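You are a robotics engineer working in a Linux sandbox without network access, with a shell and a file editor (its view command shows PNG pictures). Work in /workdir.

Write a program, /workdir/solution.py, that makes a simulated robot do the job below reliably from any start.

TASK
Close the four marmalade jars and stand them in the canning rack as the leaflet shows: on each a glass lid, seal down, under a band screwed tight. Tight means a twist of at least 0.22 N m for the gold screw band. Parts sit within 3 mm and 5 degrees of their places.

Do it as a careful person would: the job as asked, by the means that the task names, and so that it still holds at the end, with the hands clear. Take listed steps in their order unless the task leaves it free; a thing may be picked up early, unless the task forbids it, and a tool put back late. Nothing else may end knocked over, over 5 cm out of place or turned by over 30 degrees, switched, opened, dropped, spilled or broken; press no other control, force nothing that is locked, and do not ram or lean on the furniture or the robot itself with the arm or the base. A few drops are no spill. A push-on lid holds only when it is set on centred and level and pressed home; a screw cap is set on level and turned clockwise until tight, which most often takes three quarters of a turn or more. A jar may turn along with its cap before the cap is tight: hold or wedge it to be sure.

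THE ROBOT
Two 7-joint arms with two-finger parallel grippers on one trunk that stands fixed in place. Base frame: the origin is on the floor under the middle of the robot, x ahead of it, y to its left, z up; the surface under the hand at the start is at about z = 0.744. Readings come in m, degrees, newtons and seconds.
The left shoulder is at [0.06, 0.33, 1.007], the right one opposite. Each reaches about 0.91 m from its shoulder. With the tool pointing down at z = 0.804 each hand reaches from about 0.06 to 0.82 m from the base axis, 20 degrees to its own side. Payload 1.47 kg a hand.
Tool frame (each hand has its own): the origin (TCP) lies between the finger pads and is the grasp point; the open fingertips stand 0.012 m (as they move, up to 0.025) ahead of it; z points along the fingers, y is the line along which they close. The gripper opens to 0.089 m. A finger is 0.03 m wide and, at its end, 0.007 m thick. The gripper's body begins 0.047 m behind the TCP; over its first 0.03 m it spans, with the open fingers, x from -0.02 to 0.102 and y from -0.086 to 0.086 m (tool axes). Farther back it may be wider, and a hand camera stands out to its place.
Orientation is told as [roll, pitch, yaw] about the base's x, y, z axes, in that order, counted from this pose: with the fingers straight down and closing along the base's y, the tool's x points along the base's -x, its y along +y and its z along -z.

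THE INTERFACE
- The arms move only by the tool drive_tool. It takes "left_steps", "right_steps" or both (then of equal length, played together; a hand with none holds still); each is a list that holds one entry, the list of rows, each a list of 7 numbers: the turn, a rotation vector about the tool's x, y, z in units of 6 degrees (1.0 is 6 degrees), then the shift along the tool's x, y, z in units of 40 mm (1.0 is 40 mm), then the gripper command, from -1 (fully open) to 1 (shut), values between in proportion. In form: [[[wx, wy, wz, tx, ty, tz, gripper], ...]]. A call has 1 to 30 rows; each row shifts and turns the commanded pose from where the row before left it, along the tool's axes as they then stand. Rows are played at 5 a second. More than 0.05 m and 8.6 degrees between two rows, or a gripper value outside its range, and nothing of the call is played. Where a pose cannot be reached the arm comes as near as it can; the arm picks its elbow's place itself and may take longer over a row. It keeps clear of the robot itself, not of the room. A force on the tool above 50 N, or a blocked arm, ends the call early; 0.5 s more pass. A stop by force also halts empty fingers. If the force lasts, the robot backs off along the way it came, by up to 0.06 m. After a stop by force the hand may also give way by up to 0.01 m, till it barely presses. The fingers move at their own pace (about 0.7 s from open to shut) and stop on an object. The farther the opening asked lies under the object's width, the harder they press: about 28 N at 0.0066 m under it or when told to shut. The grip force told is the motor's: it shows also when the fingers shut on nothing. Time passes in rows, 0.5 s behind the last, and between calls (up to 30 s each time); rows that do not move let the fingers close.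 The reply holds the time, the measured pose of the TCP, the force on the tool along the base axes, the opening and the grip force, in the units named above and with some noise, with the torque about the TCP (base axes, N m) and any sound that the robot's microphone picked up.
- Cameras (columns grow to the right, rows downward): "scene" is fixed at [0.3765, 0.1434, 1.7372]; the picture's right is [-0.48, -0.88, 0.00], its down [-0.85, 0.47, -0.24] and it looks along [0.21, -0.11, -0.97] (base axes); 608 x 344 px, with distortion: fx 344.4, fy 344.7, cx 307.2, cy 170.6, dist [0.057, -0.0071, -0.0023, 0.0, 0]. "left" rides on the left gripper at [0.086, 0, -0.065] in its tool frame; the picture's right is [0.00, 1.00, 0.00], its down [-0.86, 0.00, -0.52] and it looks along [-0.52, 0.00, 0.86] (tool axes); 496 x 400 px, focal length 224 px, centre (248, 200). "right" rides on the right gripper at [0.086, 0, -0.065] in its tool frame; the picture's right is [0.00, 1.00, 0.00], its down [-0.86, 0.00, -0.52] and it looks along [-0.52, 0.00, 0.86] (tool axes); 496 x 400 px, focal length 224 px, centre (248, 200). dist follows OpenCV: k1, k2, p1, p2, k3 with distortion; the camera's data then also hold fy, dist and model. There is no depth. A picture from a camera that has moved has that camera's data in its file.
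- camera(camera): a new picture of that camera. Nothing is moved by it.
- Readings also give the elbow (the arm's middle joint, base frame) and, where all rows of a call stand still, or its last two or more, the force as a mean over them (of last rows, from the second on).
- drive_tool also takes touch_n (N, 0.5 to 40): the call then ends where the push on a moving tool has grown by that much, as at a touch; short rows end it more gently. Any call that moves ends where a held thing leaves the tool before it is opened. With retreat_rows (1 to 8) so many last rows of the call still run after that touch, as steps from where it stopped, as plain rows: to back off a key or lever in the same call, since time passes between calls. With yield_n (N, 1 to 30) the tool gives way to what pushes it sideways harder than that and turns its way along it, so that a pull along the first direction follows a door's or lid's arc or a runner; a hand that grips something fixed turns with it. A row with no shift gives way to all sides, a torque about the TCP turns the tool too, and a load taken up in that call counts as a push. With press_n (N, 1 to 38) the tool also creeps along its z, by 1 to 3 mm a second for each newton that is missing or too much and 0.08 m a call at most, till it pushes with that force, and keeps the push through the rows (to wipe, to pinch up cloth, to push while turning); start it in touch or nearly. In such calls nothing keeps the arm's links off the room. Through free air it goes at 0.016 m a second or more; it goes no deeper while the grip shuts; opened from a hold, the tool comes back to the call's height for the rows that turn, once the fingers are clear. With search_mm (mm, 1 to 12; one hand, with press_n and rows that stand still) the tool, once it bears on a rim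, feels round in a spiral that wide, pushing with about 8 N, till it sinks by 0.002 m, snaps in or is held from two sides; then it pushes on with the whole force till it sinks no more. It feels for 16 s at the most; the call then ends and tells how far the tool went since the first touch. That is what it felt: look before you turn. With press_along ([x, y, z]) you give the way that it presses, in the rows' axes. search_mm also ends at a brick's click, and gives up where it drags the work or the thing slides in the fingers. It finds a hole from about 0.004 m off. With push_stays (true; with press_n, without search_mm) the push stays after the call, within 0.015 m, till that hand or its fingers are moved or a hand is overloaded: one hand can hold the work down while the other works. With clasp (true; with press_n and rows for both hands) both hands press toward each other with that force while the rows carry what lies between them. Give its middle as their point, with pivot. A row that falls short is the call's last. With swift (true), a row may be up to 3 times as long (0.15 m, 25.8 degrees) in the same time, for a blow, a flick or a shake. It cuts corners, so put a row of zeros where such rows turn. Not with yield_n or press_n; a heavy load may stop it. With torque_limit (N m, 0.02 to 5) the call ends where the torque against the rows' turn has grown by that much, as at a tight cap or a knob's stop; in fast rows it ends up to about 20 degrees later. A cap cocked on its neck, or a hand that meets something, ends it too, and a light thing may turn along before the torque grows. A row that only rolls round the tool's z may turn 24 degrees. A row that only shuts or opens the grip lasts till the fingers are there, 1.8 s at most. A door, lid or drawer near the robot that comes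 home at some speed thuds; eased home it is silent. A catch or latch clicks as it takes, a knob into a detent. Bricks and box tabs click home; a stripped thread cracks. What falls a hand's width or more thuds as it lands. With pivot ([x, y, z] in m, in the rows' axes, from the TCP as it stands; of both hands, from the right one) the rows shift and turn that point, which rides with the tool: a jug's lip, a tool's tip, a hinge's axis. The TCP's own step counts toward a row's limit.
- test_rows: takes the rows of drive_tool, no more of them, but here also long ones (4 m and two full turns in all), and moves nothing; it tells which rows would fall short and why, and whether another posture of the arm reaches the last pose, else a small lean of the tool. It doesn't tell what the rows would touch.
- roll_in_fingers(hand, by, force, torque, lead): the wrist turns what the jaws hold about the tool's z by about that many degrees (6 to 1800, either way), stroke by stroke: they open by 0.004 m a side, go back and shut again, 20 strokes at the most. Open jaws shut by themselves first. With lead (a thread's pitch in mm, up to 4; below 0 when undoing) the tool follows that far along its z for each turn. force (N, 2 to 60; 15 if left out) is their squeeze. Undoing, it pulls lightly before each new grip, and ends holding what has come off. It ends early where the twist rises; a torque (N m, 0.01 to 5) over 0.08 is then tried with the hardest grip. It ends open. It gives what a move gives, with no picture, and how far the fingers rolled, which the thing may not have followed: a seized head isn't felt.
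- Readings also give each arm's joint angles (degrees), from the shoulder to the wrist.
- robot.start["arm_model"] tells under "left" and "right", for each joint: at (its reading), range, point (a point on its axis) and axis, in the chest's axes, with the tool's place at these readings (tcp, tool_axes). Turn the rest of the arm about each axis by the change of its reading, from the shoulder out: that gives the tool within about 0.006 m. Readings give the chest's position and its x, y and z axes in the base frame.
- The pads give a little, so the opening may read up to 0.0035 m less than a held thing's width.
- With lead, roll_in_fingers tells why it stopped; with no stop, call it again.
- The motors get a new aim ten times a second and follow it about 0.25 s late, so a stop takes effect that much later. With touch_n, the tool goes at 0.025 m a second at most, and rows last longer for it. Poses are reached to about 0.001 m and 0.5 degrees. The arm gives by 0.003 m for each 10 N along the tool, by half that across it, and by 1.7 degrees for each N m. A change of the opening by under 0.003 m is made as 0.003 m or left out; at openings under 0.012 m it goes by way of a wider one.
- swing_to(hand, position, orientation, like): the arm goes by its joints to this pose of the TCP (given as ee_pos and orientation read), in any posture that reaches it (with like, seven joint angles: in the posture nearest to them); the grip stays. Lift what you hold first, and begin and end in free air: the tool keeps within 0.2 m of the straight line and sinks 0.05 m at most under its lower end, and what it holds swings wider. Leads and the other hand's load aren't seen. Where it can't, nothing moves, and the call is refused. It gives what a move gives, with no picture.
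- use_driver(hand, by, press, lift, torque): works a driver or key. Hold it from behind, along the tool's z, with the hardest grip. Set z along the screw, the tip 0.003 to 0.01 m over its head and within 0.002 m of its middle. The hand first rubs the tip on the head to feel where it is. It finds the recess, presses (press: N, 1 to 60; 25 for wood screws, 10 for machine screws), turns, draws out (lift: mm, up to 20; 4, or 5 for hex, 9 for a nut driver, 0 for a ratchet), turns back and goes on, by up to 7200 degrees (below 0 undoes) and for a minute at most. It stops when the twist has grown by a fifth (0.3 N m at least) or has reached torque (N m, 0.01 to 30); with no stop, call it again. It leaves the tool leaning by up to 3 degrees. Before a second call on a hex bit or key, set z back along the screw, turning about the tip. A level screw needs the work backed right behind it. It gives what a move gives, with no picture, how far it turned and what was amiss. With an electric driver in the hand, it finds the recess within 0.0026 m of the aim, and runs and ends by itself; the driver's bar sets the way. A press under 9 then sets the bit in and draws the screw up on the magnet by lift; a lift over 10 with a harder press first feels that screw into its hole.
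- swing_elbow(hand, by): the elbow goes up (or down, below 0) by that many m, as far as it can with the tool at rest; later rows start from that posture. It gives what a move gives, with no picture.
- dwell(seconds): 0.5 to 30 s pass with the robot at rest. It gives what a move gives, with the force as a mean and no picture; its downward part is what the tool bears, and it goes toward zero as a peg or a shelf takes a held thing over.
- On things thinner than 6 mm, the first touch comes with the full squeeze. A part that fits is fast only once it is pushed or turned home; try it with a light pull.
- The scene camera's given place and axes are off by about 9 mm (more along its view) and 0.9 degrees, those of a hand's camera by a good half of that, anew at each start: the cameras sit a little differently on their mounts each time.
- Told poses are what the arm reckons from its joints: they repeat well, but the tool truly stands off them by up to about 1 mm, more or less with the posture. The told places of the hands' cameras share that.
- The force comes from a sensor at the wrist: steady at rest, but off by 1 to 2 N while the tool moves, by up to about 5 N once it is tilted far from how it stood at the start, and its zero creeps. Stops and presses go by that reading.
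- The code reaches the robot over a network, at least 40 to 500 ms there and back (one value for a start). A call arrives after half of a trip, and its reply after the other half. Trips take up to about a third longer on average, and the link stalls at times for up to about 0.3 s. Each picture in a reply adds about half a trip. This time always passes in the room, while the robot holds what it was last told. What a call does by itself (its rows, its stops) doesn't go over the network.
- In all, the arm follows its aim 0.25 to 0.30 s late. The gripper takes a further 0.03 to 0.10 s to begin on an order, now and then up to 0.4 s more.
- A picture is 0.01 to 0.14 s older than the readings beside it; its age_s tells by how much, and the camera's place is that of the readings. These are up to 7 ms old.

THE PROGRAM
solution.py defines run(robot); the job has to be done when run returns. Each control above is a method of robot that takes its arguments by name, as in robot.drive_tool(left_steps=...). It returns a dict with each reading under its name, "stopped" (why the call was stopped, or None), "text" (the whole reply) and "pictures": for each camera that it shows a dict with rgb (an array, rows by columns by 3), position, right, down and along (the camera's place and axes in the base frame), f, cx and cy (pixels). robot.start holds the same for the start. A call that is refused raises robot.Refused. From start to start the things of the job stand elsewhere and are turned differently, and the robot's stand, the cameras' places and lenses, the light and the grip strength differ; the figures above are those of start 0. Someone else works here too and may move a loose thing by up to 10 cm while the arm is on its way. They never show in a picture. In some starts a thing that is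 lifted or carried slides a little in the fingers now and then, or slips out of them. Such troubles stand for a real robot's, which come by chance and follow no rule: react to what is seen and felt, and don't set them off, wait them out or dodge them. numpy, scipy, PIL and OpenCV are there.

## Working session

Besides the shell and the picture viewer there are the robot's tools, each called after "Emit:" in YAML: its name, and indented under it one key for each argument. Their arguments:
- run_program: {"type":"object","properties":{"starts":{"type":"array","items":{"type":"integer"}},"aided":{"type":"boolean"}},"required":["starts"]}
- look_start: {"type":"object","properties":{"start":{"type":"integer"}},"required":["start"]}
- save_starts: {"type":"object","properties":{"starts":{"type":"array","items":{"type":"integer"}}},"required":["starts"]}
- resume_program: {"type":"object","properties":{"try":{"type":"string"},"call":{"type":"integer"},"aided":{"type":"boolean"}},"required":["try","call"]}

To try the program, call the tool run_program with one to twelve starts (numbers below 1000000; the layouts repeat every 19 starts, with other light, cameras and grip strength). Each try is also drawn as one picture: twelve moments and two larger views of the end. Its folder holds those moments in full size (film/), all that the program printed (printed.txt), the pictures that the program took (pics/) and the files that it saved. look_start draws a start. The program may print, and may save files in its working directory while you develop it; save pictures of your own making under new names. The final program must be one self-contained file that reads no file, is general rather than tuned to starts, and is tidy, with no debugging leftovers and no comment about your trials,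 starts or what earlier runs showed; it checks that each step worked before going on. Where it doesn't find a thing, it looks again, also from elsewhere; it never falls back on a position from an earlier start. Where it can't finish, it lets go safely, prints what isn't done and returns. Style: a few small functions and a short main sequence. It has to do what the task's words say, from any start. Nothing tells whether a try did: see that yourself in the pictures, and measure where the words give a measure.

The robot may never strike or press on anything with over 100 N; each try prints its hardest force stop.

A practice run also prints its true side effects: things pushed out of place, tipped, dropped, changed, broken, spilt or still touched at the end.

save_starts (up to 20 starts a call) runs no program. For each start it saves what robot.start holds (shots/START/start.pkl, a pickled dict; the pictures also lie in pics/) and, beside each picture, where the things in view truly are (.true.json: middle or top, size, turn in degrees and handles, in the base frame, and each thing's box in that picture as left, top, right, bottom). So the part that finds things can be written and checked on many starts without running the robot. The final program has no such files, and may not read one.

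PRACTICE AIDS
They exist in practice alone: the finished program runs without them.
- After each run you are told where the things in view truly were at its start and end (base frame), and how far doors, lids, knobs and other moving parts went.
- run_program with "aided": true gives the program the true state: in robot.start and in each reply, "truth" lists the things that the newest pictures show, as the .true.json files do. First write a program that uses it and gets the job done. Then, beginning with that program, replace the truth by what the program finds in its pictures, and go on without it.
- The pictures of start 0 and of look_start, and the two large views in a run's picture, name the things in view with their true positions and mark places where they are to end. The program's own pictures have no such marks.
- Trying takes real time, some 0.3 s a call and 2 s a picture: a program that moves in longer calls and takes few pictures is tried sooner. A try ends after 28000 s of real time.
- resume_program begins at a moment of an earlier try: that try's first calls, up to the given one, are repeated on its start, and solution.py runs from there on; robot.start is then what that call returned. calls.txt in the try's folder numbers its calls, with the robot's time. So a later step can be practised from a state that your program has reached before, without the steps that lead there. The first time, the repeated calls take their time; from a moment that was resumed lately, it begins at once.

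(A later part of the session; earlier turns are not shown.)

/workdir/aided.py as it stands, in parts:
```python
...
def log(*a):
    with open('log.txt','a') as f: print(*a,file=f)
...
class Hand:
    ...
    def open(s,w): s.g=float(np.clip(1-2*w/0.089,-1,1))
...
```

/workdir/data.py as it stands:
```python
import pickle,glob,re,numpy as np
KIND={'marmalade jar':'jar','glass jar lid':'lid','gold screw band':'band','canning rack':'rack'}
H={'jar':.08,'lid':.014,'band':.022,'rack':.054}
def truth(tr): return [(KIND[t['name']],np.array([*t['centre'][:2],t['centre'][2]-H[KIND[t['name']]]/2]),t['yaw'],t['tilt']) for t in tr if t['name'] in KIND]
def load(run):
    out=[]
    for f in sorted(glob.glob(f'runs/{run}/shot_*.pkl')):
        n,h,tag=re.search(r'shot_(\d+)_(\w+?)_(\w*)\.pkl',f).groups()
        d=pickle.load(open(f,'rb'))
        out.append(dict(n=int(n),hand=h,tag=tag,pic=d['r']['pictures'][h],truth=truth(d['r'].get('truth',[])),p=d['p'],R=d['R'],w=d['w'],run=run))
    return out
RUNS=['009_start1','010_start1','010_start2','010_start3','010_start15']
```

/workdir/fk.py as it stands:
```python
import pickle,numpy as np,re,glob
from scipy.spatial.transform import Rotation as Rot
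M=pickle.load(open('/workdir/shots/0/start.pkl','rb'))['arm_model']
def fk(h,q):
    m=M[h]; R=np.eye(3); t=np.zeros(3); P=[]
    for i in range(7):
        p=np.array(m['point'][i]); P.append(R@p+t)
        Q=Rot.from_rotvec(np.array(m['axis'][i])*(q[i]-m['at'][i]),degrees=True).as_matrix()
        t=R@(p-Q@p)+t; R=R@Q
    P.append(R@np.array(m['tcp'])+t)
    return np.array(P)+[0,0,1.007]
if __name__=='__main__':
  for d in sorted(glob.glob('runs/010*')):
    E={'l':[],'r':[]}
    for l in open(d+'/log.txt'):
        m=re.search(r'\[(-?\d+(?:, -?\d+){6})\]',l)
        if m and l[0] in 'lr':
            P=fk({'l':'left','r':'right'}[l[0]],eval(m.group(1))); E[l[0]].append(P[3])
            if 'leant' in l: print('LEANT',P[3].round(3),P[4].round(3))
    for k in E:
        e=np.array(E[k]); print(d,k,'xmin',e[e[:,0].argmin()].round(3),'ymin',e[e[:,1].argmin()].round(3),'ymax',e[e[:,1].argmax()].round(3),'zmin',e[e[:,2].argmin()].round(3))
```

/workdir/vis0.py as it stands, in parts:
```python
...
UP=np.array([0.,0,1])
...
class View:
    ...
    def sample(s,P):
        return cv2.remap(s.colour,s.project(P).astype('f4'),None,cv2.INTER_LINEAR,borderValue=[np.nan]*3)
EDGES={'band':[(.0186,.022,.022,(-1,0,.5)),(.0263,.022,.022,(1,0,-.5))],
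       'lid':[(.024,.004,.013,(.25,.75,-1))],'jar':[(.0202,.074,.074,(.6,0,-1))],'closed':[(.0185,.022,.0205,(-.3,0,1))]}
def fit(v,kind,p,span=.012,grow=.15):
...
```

View /workdir/v/a.png

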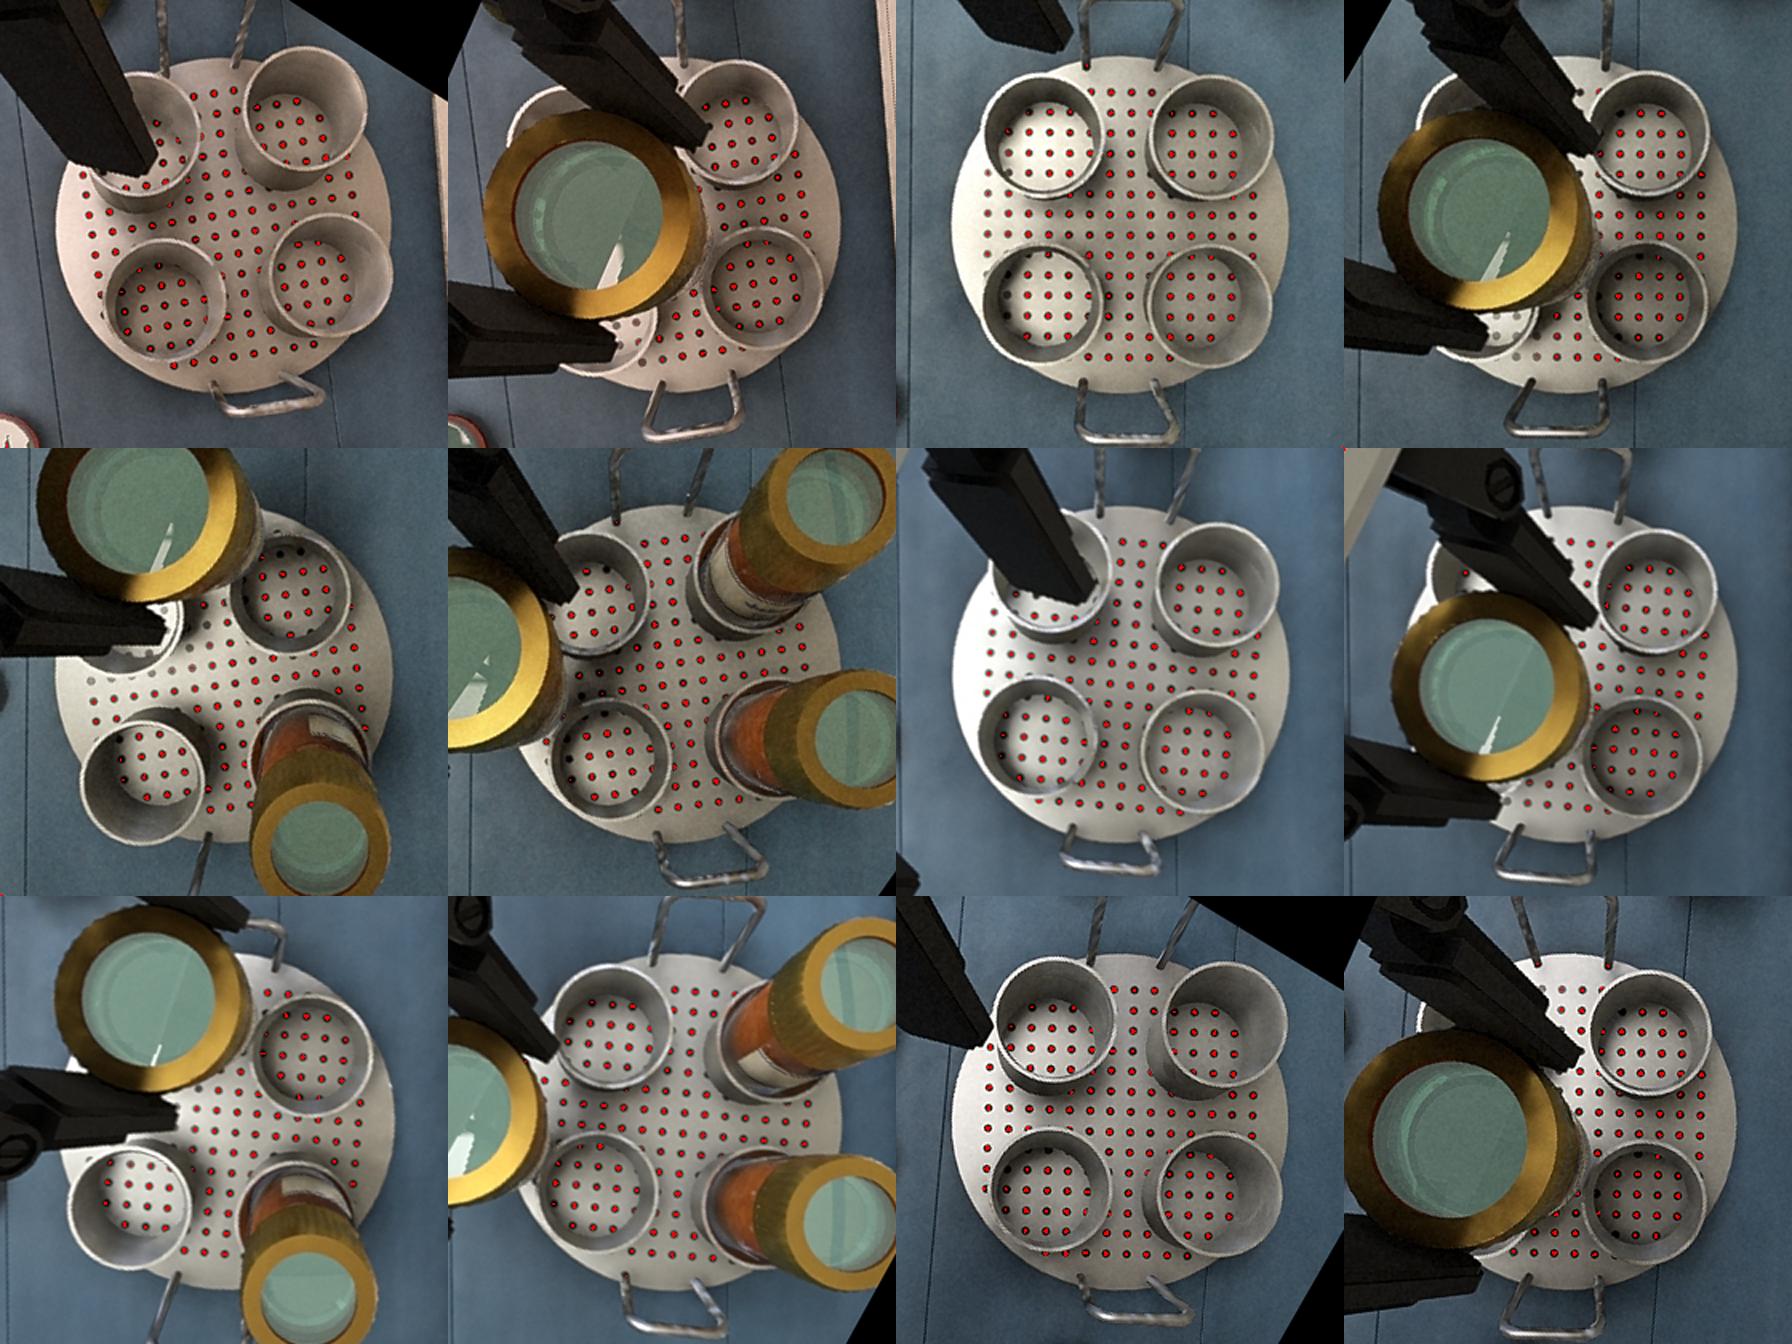

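```bash
cd /workdir && cat > t8.py <<'E'
import re,sys,numpy as np
from fk import fk
for d in sys.argv[1:]:
    prev=None; print(d)
    for l in open(f'runs/{d}/log.txt'):
        m=re.search(r'\[(-?\d+(?:, -?\d+){6})\]',l)
        if m and l[0]=='l':
            q=eval(m.group(1)); e=fk('left',q)[3]; g=re.match(r'l (\S+) (\[.*?\]) e \[.*?\] (\S+) (\S+)',l)
            cur=(e[1],f"{g.group(1)} {np.round(eval(g.group(2)),2)} h{g.group(3)} l{g.group(4)} {q} ey {e[1]:.2f}")
            if prev and (abs(cur[0]-prev[0])>0.045): print('  ',prev[1],'->',cur[1])
            prev=cur
E
python3 t8.py 010_start15 010_start3 | cut -c1-200 | head -60
```

```text
010_start15
   7.3 [0.52 0.07 0.91] h-89 l0 (58, 17, -32, 109, 10, 57, -67) ey 0.24 -> 10.2 [0.52 0.07 0.91] h91 l0 (83, 26, -61, 108, 26, 61, 102) ey 0.19
   17.1 [ 0.62 -0.    0.88] h-31 l30 (54, 27, -24, 110, 31, 16, -23) ey 0.20 -> 19.6 [0.64 0.22 0.98] h0 l30 (71, 11, -61, 121, 6, 24, 9) ey 0.27
   20.4 [0.64 0.22 0.98] h0 l30 (71, 11, -61, 121, 6, 24, 9) ey 0.27 -> 23.6 [0.42 0.31 0.94] h0 l0 (56, -35, -47, 145, -32, 58, 30) ey 0.47
   23.6 [0.42 0.31 0.94] h0 l0 (56, -35, -47, 145, -32, 58, 30) ey 0.47 -> 48.6 [0.8  0.13 0.87] h-45 l30 (30, 53, -29, 68, 55, 47, -62) ey 0.22
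   61.3 [0.8  0.13 0.87] h-45 l30 (30, 52, -29, 68, 54, 47, -62) ey 0.22 -> 65.1 [0.4  0.01 0.87] h-43 l30 (76, -3, -35, 151, -13, 1, 10) ey 0.31
   66.0 [0.4  0.01 0.87] h-43 l30 (76, -3, -35, 151, -13, 2, 10) ey 0.31 -> 68.2 [0.41 0.   0.81] h-43 l30 (30, 12, 24, 147, 49, -12, -43) ey 0.26
   70.8 [0.41 0.   0.8 ] h-43 l30 (26, 14, 27, 147, 47, -14, -42) ey 0.26 -> 72.4 [0.41 0.   0.87] h-43 l30 (83, -3, -42, 151, -11, 1, 8) ey 0.31
   73.3 [0.41 0.   0.87] h-44 l30 (83, -3, -41, 151, -11, 1, 8) ey 0.31 -> 76.2 [0.58 0.15 0.87] h-94 l0 (62, 32, -51, 103, 28, 59, -94) ey 0.19
   87.1 [0.58 0.15 0.87] h-94 l0 (62, 32, -50, 104, 28, 58, -93) ey 0.19 -> 89.3 [0.41 0.06 0.87] h-90 l0 (99, 6, -62, 131, 7, 46, -58) ey 0.27
   90.2 [0.41 0.06 0.87] h-90 l0 (99, 6, -62, 131, 7, 46, -58) ey 0.27 -> 91.9 [ 0.41 -0.    0.87] h-90 l0 (97, 17, -56, 122, 18, 50, -60) ey 0.21
   97.3 [ 0.41 -0.    0.87] h-90 l0 (97, 16, -56, 122, 17, 50, -59) ey 0.22 -> 98.8 [0.41 0.06 0.87] h-90 l0 (98, 4, -61, 131, 5, 47, -57) ey 0.28
   99.7 [0.41 0.06 0.87] h-90 l0 (98, 5, -61, 131, 5, 47, -57) ey 0.27 -> 103.5 [0.37 0.28 0.92] h0 l0 (54, -37, -41, 151, -27, 62, 15) ey 0.47
   103.5 [0.37 0.28 0.92] h0 l0 (54, -37, -41, 151, -27, 62, 15) ey 0.47 -> 154.7 [0.37 0.28 0.92] h90 l0 (31, -30, -20, 151, -12, 57, 111) ey 0.40
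   156.9 [0.41 0.14 0.87] h90 l-45 (74, -11, -63, 149, 56, 43, 55) ey 0.37 -> 158.6 [0.41 0.06 0.81] h90 l-45 (79, 17, -57, 142, 89, 53, 40) ey 0.23
   176.0 [0.41 0.02 0.78] h90 l-45 (79, 26, -51, 137, 98, 55, 40) ey 0.18 -> 177.7 [0.41 0.09 0.83] h89 l-45 (78, 9, -61, 144, 80, 51, 43) ey 0.27
   177.7 [0.41 0.09 0.83] h89 l-45 (78, 9, -61, 144, 80, 51, 43) ey 0.27 -> 180.1 [0.36 0.33 0.93] h60 l0 (38, -39, -35, 152, -23, 64, 80) ey 0.45
   180.1 [0.36 0.33 0.93] h60 l0 (38, -39, -35, 152, -23, 64, 80) ey 0.45 -> 204.9 [0.41 0.01 0.87] h-43 l30 (78, -2, -37, 150, -9, 2, 7) ey 0.31
   205.8 [0.41 0.01 0.87] h-43 l30 (78, -2, -37, 150, -9, 2, 7) ey 0.31 -> 209.1 [0.77 0.22 0.87] h-39 l30 (34, 46, -40, 84, 64, 47, -71) ey 0.22
   230.0 [0.41 0.   0.8 ] h-43 l30 (72, 15, -18, 136, 105, -2, -92) ey 0.22 -> 231.8 [0.41 0.   0.87] h-43 l30 (100, -3, -61, 150, -21, 2, 16) ey 0.31
   263.0 [0.41 0.06 0.87] h-90 l0 (136, -19, -96, 130, -24, 51, -34) ey 0.36 -> 266.5 [0.38 0.24 0.91] h0 l0 (67, -35, -48, 149, -30, 60, 10) ey 0.47
   266.5 [0.38 0.24 0.91] h0 l0 (67, -35, -48, 149, -30, 60, 10) ey 0.47 -> 331.3 [0.38 0.24 0.91] h90 l0 (43, -26, -26, 150, -14, 54, 118) ey 0.41
   355.2 [0.36 0.33 0.93] h60 l0 (40, -39, -37, 151, -25, 64, 81) ey 0.45 -> 379.7 [0.41 0.01 0.87] h-43 l30 (81, -3, -41, 151, -16, 1, 13) ey 0.31
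010_start3
   7.1 [0.52 0.07 0.9 ] h-89 l0 (58, 17, -32, 109, 11, 57, -68) ey 0.24 -> 9.7 [0.52 0.07 0.9 ] h91 l0 (84, 28, -63, 108, 29, 61, 100) ey 0.18
   16.1 [ 0.62 -0.    0.87] h-31 l30 (55, 28, -24, 110, 33, 16, -24) ey 0.19 -> 18.6 [0.64 0.22 0.97] h0 l30 (72, 12, -62, 121, 10, 24, 6) ey 0.26
   19.4 [0.64 0.22 0.97] h0 l30 (72, 12, -62, 121, 10, 24, 6) ey 0.26 -> 22.0 [0.36 0.33 0.92] h0 l0 (53, -46, -47, 151, -35, 69, 30) ey 0.50
   22.0 [0.36 0.33 0.92] h0 l0 (53, -46, -47, 151, -35, 69, 30) ey 0.50 -> 45.7 [0.69 0.16 0.87] h-15 l30 (154, -35, -137, 108, -54, 23, 38) ey 0.39
   57.0 [0.69 0.16 0.84] h-15 l30 (151, -41, -133, 107, -68, 24, 47) ey 0.40 -> 60.7 [0.31 0.01 0.84] h-53 l30 (108, -10, -69, 155, -79, 1, 62) ey 0.35
   68.5 [0.31 0.   0.87] h-53 l30 (111, -27, -70, 156, -80, 18, 59) ey 0.42 -> 70.5 [ 0.4  -0.03  0.87] h-62 l0 (161, -38, -104, 116, -43, 61, 15) ey 0.34
   81.1 [ 0.4  -0.03  0.86] h-62 l0 (161, -38, -105, 116, -44, 61, 15) ey 0.34 -> 83.0 [0.31 0.06 0.86] h-90 l0 (126, -42, -76, 143, -49, 60, -6) ey 0.45
   83.8 [0.31 0.06 0.86] h-90 l0 (126, -42, -76, 143, -49, 60, -6) ey 0.45 -> 85.4 [0.31 0.   0.86] h-90 l0 (144, -37, -86, 134, -45, 58, -4) ey 0.39
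   90.6 [0.31 0.   0.87] h-90 l0 (143, -36, -85, 134, -44, 59, -4) ey 0.39 -> 92.0 [0.31 0.06 0.87] h-90 l0 (125, -42, -75, 142, -47, 60, -7) ey 0.45
   92.8 [0.31 0.06 0.87] h-90 l0 (125, -42, -75, 142, -47, 61, -7) ey 0.45 -> 96.1 [0.36 0.33 0.92] h0 l0 (63, -56, -54, 150, -44, 76, 39) ey 0.55
   96.1 [0.36 0.33 0.92] h0 l0 (63, -56, -54, 150, -44, 76, 39) ey 0.55 -> 145.8 [0.36 0.33 0.92] h90 l0 (46, -42, -42, 152, -29, 65, 116) ey 0.47
   145.8 [0.36 0.33 0.92] h90 l0 (46, -42, -42, 152, -29, 65, 116) ey 0.47 -> 148.1 [0.31 0.14 0.86] h90 l-45 (71, -51, -74, 172, -9, 24, 103) ey 0.55
   148.1 [0.31 0.14 0.86] h90 l-45 (71, -51, -74, 172, -9, 24, 103) ey 0.55 -> 149.7 [0.32 0.06 0.8 ] h90 l-45 (116, -45, -99, 168, 0, -6, 100) ey 0.50
   150.5 [0.32 0.06 0.8 ] h90 l-45 (116, -45, -99, 168, 0, -6, 100) ey 0.50 -> 153.4 [0.31 0.01 0.78] h90 l-45 (138, -48, -110, 162, 4, -16, 99) ey 0.45
   165.5 [0.31 0.01 0.78] h90 l-45 (138, -48, -110, 162, 4, -16, 99) ey 0.45 -> 166.9 [0.32 0.09 0.82] h89 l-45 (99, -44, -88, 170, 0, 4, 98) ey 0.52
   169.4 [0.36 0.33 0.92] h60 l0 (52, -46, -47, 151, -34, 68, 90) ey 0.50 -> 193.5 [0.31 0.01 0.87] h-52 l30 (91, -16, -51, 158, -63, 6, 47) ey 0.38
   194.3 [0.31 0.01 0.87] h-52 l30 (91, -16, -51, 158, -63, 6, 47) ey 0.38 -> 199.1 [ 0.7  -0.21  0.87] h-56 l40 (43, 63, -7, 53, 34, 28, -38) ey 0.14
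   210.4 [ 0.69 -0.22  0.84] h-56 l40 (42, 66, -5, 53, 33, 26, -39) ey 0.14 -> 213.9 [0.35 0.01 0.84] h-48 l40 (-23, 22, 85, 160, 47, -35, -47) ey 0.33
   221.5 [0.35 0.01 0.87] h-48 l40 (-43, 17, 105, 160, 54, -27, -50) ey 0.34 -> 224.4 [0.57 0.14 0.87] h-96 l0 (-120, -26, 135, 108, 23, 55, -91) ey 0.21
   235.0 [0.57 0.14 0.86] h-96 l0 (-121, -27, 136, 108, 23, 54, -90) ey 0.21 -> 237.3 [0.35 0.06 0.86] h-90 l0 (-90, 6, 133, 141, -7, 44, -42) ey 0.33
   238.1 [0.35 0.06 0.86] h-90 l0 (-90, 6, 133, 141, -7, 44, -42) ey 0.33 -> 239.6 [ 0.35 -0.    0.86] h-90 l0 (-85, -5, 133, 132, 5, 45, -46) ey 0.27
   244.8 [ 0.35 -0.    0.87] h-90 l0 (-89, -4, 137, 132, 3, 46, -44) ey 0.27 -> 246.3 [0.35 0.06 0.87] h-90 l0 (-90, 7, 133, 140, -8, 45, -42) ey 0.33
   247.1 [0.35 0.06 0.87] h-90 l0 (-90, 7, 133, 140, -7, 45, -42) ey 0.33 -> 250.5 [0.36 0.33 0.92] h0 l0 (-140, 40, 142, 152, -26, 63, 22) ey 0.46
   298.9 [0.36 0.33 0.92] h90 l0 (-145, 37, 148, 153, -22, 62, 109) ey 0.43 -> 301.1 [0.35 0.14 0.86] h90 l-45 (-102, 40, 109, 164, 17, 24, 85) ey 0.51
   320.0 [0.35 0.01 0.78] h90 l-45 (-42, 50, 74, 154, 26, -10, 79) ey 0.45 -> 321.6 [0.35 0.09 0.82] h89 l-45 (-74, 40, 92, 162, 24, 8, 79) ey 0.50
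   324.1 [0.36 0.33 0.92] h60 l0 (-136, 41, 140, 152, -28, 65, 85) ey 0.47 -> 347.6 [0.35 0.   0.87] h-48 l30 (-95, 9, 134, 155, -48, 2, 37) ey 0.34
   348.5 [0.35 0.   0.87] h-48 l30 (-95, 9, 134, 155, -48, 2, 37) ey 0.34 -> 351.8 [0.78 0.25 0.86] h-52 l30 (-34, 58, 54, 79, -28, 42, -40) ey 0.44
   363.1 [0.78 0.25 0.84] h-52 l30 (-34, 60, 52, 80, -27, 38, -40) ey 0.45 -> 367.0 [0.35 0.   0.84] h-48 l30 (-71, 1, 109, 155, -53, -6, 43) ey 0.30
   367.9 [0.35 0.   0.84] h-49 l30 (-71, 1, 109, 155, -53, -6, 43) ey 0.30 -> 369.4 [0.35 0.   0.81] h-49 l30 (-93, -10, 132, 156, -41, -17, 35) ey 0.25
   372.0 [0.35 0.   0.8 ] h-49 l30 (-94, -12, 133, 156, -41, -19, 36) ey 0.24 -> 373.5 [0.35 0.   0.87] h-48 l30 (-78, 12, 116, 153, -60, 6, 46) ey 0.36
   374.3 [0.35 0.   0.87] h-48 l30 (-78, 12, 116, 153, -60, 6, 46) ey 0.36 -> 377.0 [0.6  0.21 0.87] h-88 l0 (-44, 47, 72, 102, -48, 68, -44) ey 0.45
   390.8 [0.35 0.06 0.86] h-90 l0 (-52, 33, 98, 138, -42, 55, -16) ey 0.42 -> 392.3 [ 0.35 -0.    0.86] h-90 l0 (-33, 32, 86, 130, -40, 55, -12) ey 0.37
   397.4 [ 0.35 -0.    0.87] h-90 l0 (-33, 31, 86, 129, -38, 56, -14) ey 0.37 -> 398.8 [0.35 0.06 0.87] h-90 l0 (-53, 33, 99, 137, -40, 56, -17) ey 0.42
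   399.6 [0.35 0.06 0.87] h-90 l0 (-53, 33, 99, 137, -40, 56, -17) ey 0.42 -> 402.9 [0.36 0.33 0.92] h0 l0 (-121, 53, 128, 150, -41, 73, 35) ey 0.54
   402.9 [0.36 0.33 0.92] h0 l0 (-121, 53, 128, 150, -41, 73, 35) ey 0.54 -> 452.2 [0.36 0.33 0.92] h90 l0 (-139, 40, 142, 152, -26, 63, 112) ey 0.46
   452.2 [0.36 0.33 0.92] h90 l0 (-139, 40, 142, 152, -26, 63, 112) ey 0.46 -> 454.4 [0.35 0.14 0.86] h90 l-45 (-100, 45, 104, 164, 3, 23, 94) ey 0.53
```

```bash
cd /workdir && cat >> data.py <<'E'
import json
def starts():
    out=[]
    for f in sorted(glob.glob('shots/*/start.pkl')):
        d=pickle.load(open(f,'rb'))
        for h in('left','right'):
            out.append(dict(n=0,hand=h,tag='start',pic=d['pictures'][h],truth=truth(json.load(open(f.replace('start.pkl',f'pics/000_{h}.true.json')))['things']),run=f.split('/')[1],p=np.array(d[h+'_ee_pos'])))
    return out
E
cat > t9.py <<'E'
from data import *
from vis0 import *
import vis0,collections
np.set_printoptions(precision=2,suppress=True,linewidth=200)
vis0.EDGES['jar']=[(.0205,.078,.072,(1,-.5,-1))]
CAL=pickle.load(open('cal.pkl','rb'))
Z={'jar':{'disc':(.014,.072),'round':(.04,.072)},'lid':{'mid':(.012,.013),'ring':(.0215,.011),'round':(.034,.01)},'band':{'ring':(.0225,.022),'hole':(.01,.022),'round':(.04,.022)},'closed':{'ring':(.0225,.022),'hole':(.012,.022)}}
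D=collections.defaultdict(list)
for s in starts()+sum([load(r) for r in RUNS[1:]],[]):
    if s['tag']=='side': continue
    v=View(s['pic'],CAL.get((s['run'],s['hand']),np.zeros(10)))
    for k,p,_,_ in s['truth']:
        if k=='rack':
            c=np.nanmedian(v.sample((p+UP*.004+.1*SPOKES)[None])[0],0)+.05
            if c[1]>.6: D['rack',''].append([c[0]/c[1],c[1]/c[2],c[0]/c[2],c[1]])
            continue
        on=[t[0] for t in s['truth'] if np.linalg.norm((t[1]-p)[:2])<.005]
        if len(on)==3:
            if k!='band': continue
            k='closed'
        elif len(on)==2 and k=='jar': continue
        q,sc,ok=fit(v,k,p,*((.02,.15) if s['tag']=='start' else(.003,.04)))
        if ok<.7: continue
        for z,(r,h) in Z[k].items():
            c=np.nanmedian(v.sample((q+UP*h+r*(1+sc)*SPOKES)[None])[0],0)+.05
            D[k,z].append([c[0]/c[1],c[1]/c[2],c[0]/c[2],c[1]])
for k,a in sorted(D.items()):
    a=np.nanpercentile(a,[0,3,50,97,100],axis=0).T; print(k,len(D[k]),'r/g',a[0],'g/b',a[1],'r/b',a[2],'g',a[3])
E
python3 t9.py 2>/dev/null
```

```text
('band', 'hole') 326 r/g [0.94 0.98 1.09 1.38 1.53] g/b [0.93 0.98 1.07 2.32 3.  ] r/b [0.88 0.98 1.17 3.06 4.24] g [0.15 0.2  0.34 0.53 0.65]
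('band', 'ring') 326 r/g [1.18 1.24 1.54 1.64 1.68] g/b [1.48 1.73 2.17 2.59 2.7 ] r/b [1.83 2.26 3.34 4.2  4.47] g [0.76 0.92 1.33 2.54 2.97]
('band', 'round') 326 r/g [0.94 0.96 1.   1.34 1.65] g/b [0.95 0.97 0.99 1.56 2.19] r/b [0.91 0.94 0.99 2.22 2.65] g [0.41 0.55 0.95 1.23 1.42]
('closed', 'hole') 59 r/g [0.99 0.99 1.02 1.06 1.08] g/b [1.23 1.25 1.27 1.31 1.32] r/b [1.25 1.25 1.31 1.37 1.38] g [1.23 1.3  1.46 1.66 1.73]
('closed', 'ring') 59 r/g [1.48 1.49 1.59 1.68 1.69] g/b [2.14 2.19 2.47 2.67 2.81] r/b [3.25 3.33 3.93 4.44 4.71] g [0.32 0.45 1.08 1.78 1.93]
('jar', 'disc') 230 r/g [1.53 1.67 2.25 2.55 2.72] g/b [1.58 1.7  2.09 2.85 3.03] r/b [2.45 2.94 4.66 7.22 7.65] g [0.41 0.64 1.01 1.29 1.44]
('jar', 'round') 230 r/g [0.97 0.98 1.04 1.61 2.07] g/b [0.96 0.99 1.02 1.44 1.73] r/b [0.96 0.98 1.06 2.13 2.55] g [0.61 0.7  0.94 1.34 1.61]
('lid', 'mid') 389 r/g [0.94 1.   1.06 1.19 1.24] g/b [1.14 1.18 1.23 1.3  1.33] r/b [1.12 1.19 1.3  1.48 1.53] g [1.   1.08 1.31 1.97 2.85]
('lid', 'ring') 389 r/g [1.01 1.07 1.28 1.43 1.51] g/b [1.13 1.19 1.25 1.31 1.34] r/b [1.2  1.33 1.59 1.86 1.95] g [1.03 1.09 1.31 1.68 2.55]
('lid', 'round') 389 r/g [0.95 0.96 1.   1.06 1.45] g/b [0.94 0.97 1.   1.03 1.16] r/b [0.91 0.95 1.   1.09 1.68] g [0.59 0.69 0.94 1.31 1.6 ]
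('rack', '') 214 r/g [1.12 1.2  1.27 1.31 1.45] g/b [1.05 1.13 1.22 1.3  1.55] r/b [1.17 1.4  1.55 1.65 2.25] g [0.68 0.87 1.36 2.31 2.64]
```

```bash
cd /workdir && cat runs/0*/log.txt | grep -oP '\d\] [a-zA-Z\[].*$' | grep -oP '(?<=\d\] )(?!e \[|Tz|F |w ).*' | sed 's/[0-9.]\+/N/g' | sort | uniq -c | sort -rn | head -8 | cut -c1-200; cat runs/0{09,10}*/log.txt | grep '^[lr] ' | sed 's/.*[0-9]\] //' | sed 's/[0-9.]\+/N/g' | sort | uniq -c | sort -rn | head -20 | cut -c1-220; sed -n 92,140p runs/009*/log.txt | grep -v LOOK | cut -c1-200 | sed 's/\[[-0-9]*, [-0-9]*, [-0-9]*, [-0-9]*, [-0-9]*, [-0-9]*, [-0-9]*\]//'
```

```text
    147  
     26  ['stops so far: N']
     20 N N F [N, N, -N] Tz N w N N [N, -N, -N, N, -N, N, -N]  
     20 N N F [N, N, -N] Tz -N w N N [N, N, -N, N, N, N, -N]  ['stops so far: N']
     19 -N N F [-N, N, N] Tz N w N N [N, -N, -N, N, -N, N, N]  
     18 N N F [-N, N, -N] Tz N w N N [N, N, -N, N, N, N, -N]  
     17 N N F [-N, N, N] Tz N w N N [N, -N, -N, N, -N, N, -N]  
     17 -N N F [-N, N, N] Tz N w N N [N, N, -N, N, N, N, -N]  
    811  
    196  ['stops so far: N']
     14 row N (left hand): the force on the tool changed by as much as was asked; the commanded p 
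     10 row N (right hand): the force on the tool changed by as much as was asked; the commanded  
      7 row N (right hand): the force on the tool changed by as much as was asked; the commanded 
      6 row N (right hand): the torque grew by the amount asked; the commanded pose is now the me 
      4 row N (left hand): the force on the tool changed by as much as was asked; the commanded p ['stops so far: N']
      2 row N (right hand): the torque grew by the amount asked; the commanded pose is now the me ['stops so far: N']
      2 row N (right hand): the torque grew by the amount asked; the commanded pose is now the m 
      2 row N (right hand): the force on the tool changed by as much as was asked; the commanded ['stops so far: N']
      2 row N (right hand): the force on the tool changed by as much as was asked; the commanded  ['stops so far: N']
      2 row N (left hand): the arm was blocked (forearm on something outside); the commanded pos ['the left forearm leant on something, up to N N', 'stops so far: N']
      1 row N (right hand): the held thing left the tool; the commanded pose is now the measured  
      1 row N (left hand): the arm was blocked (forearm on something outside); the commanded pose ['the left forearm leant on something, up to N N', 'stops so far: N']
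r 110.6 [0.4757, -0.1807, 0.7576] e [-0.6  1.3  0.2] 110 0 F [-0.1, 0.2, -0.1] Tz 0.0 w 0.0708 0.0   
r 112.6 [0.4756, -0.1807, 0.7577] e [-0.7  1.3  0.3] 110 0 F [0.2, 0.3, 0.0] Tz 0.01 w 0.0549 27.6   
r 114.5 [0.4756, -0.1811, 0.8638] e [-0.7  0.9  0.8] 110 0 F [0.2, 0.1, -0.5] Tz 0.0 w 0.0549 27.8   
r 115.3 [0.4757, -0.181, 0.8635] e [-0.6  1.   0.5] 110 0 F [0.2, -0.1, -0.4] Tz 0.0 w 0.0549 27.5   
r 117.4 [0.3992, -0.0556, 0.8636] e [-0.3  0.8  0.6] 110 0 F [0.3, -0.1, -0.4] Tz 0.0 w 0.0549 27.3   
r 118.3 [0.3992, -0.0558, 0.8637] e [-0.3  0.6  0.7] 110 0 F [0.1, -0.1, -0.5] Tz 0.0 w 0.0549 27.5   
r 120.0 [0.378, 0.001, 0.8638] e [-0.8  0.5  0.8] 110 0 F [0.2, -0.2, -0.3] Tz 0.01 w 0.0549 27.6   
r 120.8 [0.3782, 0.0012, 0.8591] e [-0.6  0.7  1.4] 110 0 F [0.2, 0.0, -0.2] Tz 0.01 w 0.0549 28.1   
r 121.7 [0.3784, 0.0001, 0.8487] e [-1.   0.3  0.4] 110 0 F [0.1, -0.1, -0.2] Tz 0.01 w 0.0549 27.7   
r 124.2 [0.3784, 0.0001, 0.8272] e [0. 0. 0.] 110 0 F [0.3, -0.7, 0.3] Tz 0.01 w 0.0549 27.7  row 8 (right hand): the force on the tool changed by as much as was aske
SEAT band [-0.0004 -0.0003  0.0695]
r 127.6 [0.3796, 0.0018, 0.8254] e [0. 0. 0.] -90 0 F [0.3, 0.1, 4.7] Tz 0.03 w 0.0549 27.8   
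r 129.3 [0.3796, 0.0019, 0.8254] e [0.  0.1 0. ] -90 0 F [0.1, 0.0, -0.1] Tz 0.0 w 0.07 0.1   
r 132.9 [0.3785, 0.0004, 0.8222] e [-1.1 -1.4 -3.2] 215 0 F [0.2, 0.3, 0.0] Tz 0.0 w 0.07 0.0   
r 134.5 [0.3783, 0.0008, 0.8221] e [-1.3 -1.  -3.3] 215 0 F [-0.2, 0.4, -0.2] Tz 0.01 w 0.0557 27.9   
r 139.5 [0.3798, 0.0019, 0.8183] e [0. 0. 0.] -90 0 F [1.0, 0.6, 6.1] Tz 0.01 w 0.0552 26.0   
DOWN [0.0008 0.0026 0.0606]
r 141.4 [0.3799, 0.0017, 0.8183] e [ 0.1 -0.2  0. ] -90 0 F [0.2, 0.1, -0.2] Tz 0.01 w 0.0781 0.0   
r 142.8 [0.3781, 0.0011, 0.881] e [-1.7 -0.8 -2. ] -90 0 F [0.0, 0.2, -0.3] Tz 0.02 w 0.0781 0.0   
r 145.5 [0.3787, 0.0012, 0.8808] e [-1.1 -0.7 -2.2] 105 0 F [0.1, 0.2, -0.1] Tz 0.0 w 0.0781 0.0   
r 147.4 [0.378, -0.0012, 0.8806] e [-1.  -1.2 -2.4] 105 30 F [0.3, 0.0, -0.1] Tz 0.05 w 0.0781 0.1   
r 148.3 [0.3781, -0.0013, 0.8805] e [-0.9 -1.3 -2.5] 105 30 F [0.3, -0.1, -0.2] Tz 0.04 w 0.0781 0.0   
l 150.2 [0.3593, 0.3293, 0.9229] e [-0.7 -0.7 -0.1] 90 0 F [-0.2, 0.0, 0.3] Tz 0.0 w 0.0843 0.0   
l 152.4 [0.3789, 0.1434, 0.8632] e [-1.1 -0.6  0.2] 90 -45 F [-0.1, -1.6, -0.2] Tz 0.01 w 0.0843 0.1   
l 154.1 [0.3796, 0.0632, 0.803] e [-0.4 -0.8  0. ] 90 -45 F [-0.1, -1.5, 0.0] Tz 0.0 w 0.0843 0.0   
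l 155.0 [0.3795, 0.0633, 0.8032] e [-0.5 -0.7  0.2] 90 -45 F [-0.1, -1.5, 0.0] Tz 0.0 w 0.0843 0.0   
l 158.0 [0.3794, 0.0158, 0.7782] e [-0.6 -0.7  1.2] 90 -45 F [-0.1, -1.6, -0.3] Tz 0.0 w 0.0843 0.1   
l 159.8 [0.3798, 0.0161, 0.7783] e [-0.2 -0.4  1.3] 90 -45 F [1.7, -1.5, 3.3] Tz 0.01 w 0.056 28.2   
r 160.7 [0.3802, -0.0022, 0.8523] e [-1.1 -1.4 -2.7] 105 30 F [0.4, -0.2, 0.0] Tz 0.05 w 0.0781 0.2   
r 162.8 [0.3798, -0.0017, 0.8229] e [-1.5 -0.9 -2.1] 105 30 F [0.4, 0.1, 0.1] Tz 0.06 w 0.0781 0.0   
r 164.6 [0.3802, -0.0019, 0.8232] e [-1.1 -1.1 -1.8] 105 30 F [0.5, 0.1, 2.8] Tz 0.17 w 0.0568 27.7   
r 166.1 [0.3798, -0.0022, 0.8232] e [0. 0. 0.] 103 30 F [0.5, -0.3, 1.3] Tz 0.02 w 0.0568 28.4  row 4 (right hand): the torque grew by the amount asked; the commanded
r 167.1 [0.3797, -0.0022, 0.8232] e [-0.1  0.   0. ] 103 30 F [-0.3, -0.3, 0.4] Tz -0.04 w 0.0568 27.8   
r 168.2 [0.3799, -0.0022, 0.8232] e [0.1 0.  0. ] 103 30 F [-0.6, -0.6, 0.4] Tz -0.03 w 0.0568 27.1   
r 169.2 [0.3798, -0.0021, 0.8232] e [0.  0.1 0. ] 103 30 F [0.3, 0.0, -0.1] Tz -0.03 w 0.0568 27.7   
r 170.1 [0.3798, -0.0021, 0.8232] e [0.  0.1 0. ] 103 30 F [-0.4, -0.8, 0.4] Tz 0.01 w 0.0568 27.5   
l 171.4 [0.379, 0.0157, 0.7783] e [-1.  -0.8  1.3] 90 -45 F [-0.3, -1.6, -0.2] Tz 0.02 w 0.0851 0.0   
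l 173.1 [0.3796, 0.0936, 0.8241] e [-0.4 -0.4  1.1] 90 -45 F [-0.2, -1.8, -0.2] Tz 0.01 w 0.0851 0.1   
l 175.5 [0.3623, 0.3295, 0.9225] e [ 2.3 -0.5 -0.5] 60 0 F [-0.3, -0.2, 0.1] Tz 0.0 w 0.0851 0.0   
r 177.2 [0.3798, -0.0018, 0.8737] e [0. 0. 0.] 103 30 F [0.4, -0.1, -0.1] Tz 0.04 w 0.0339 3.1  row 6 (right hand): the held thing left the tool; the commanded pose i
r 178.1 [0.3798, -0.0018, 0.8737] e [0. 0. 0.] 103 30 F [0.5, -0.1, -0.1] Tz 0.05 w 0.0 21.5   
LOST
```

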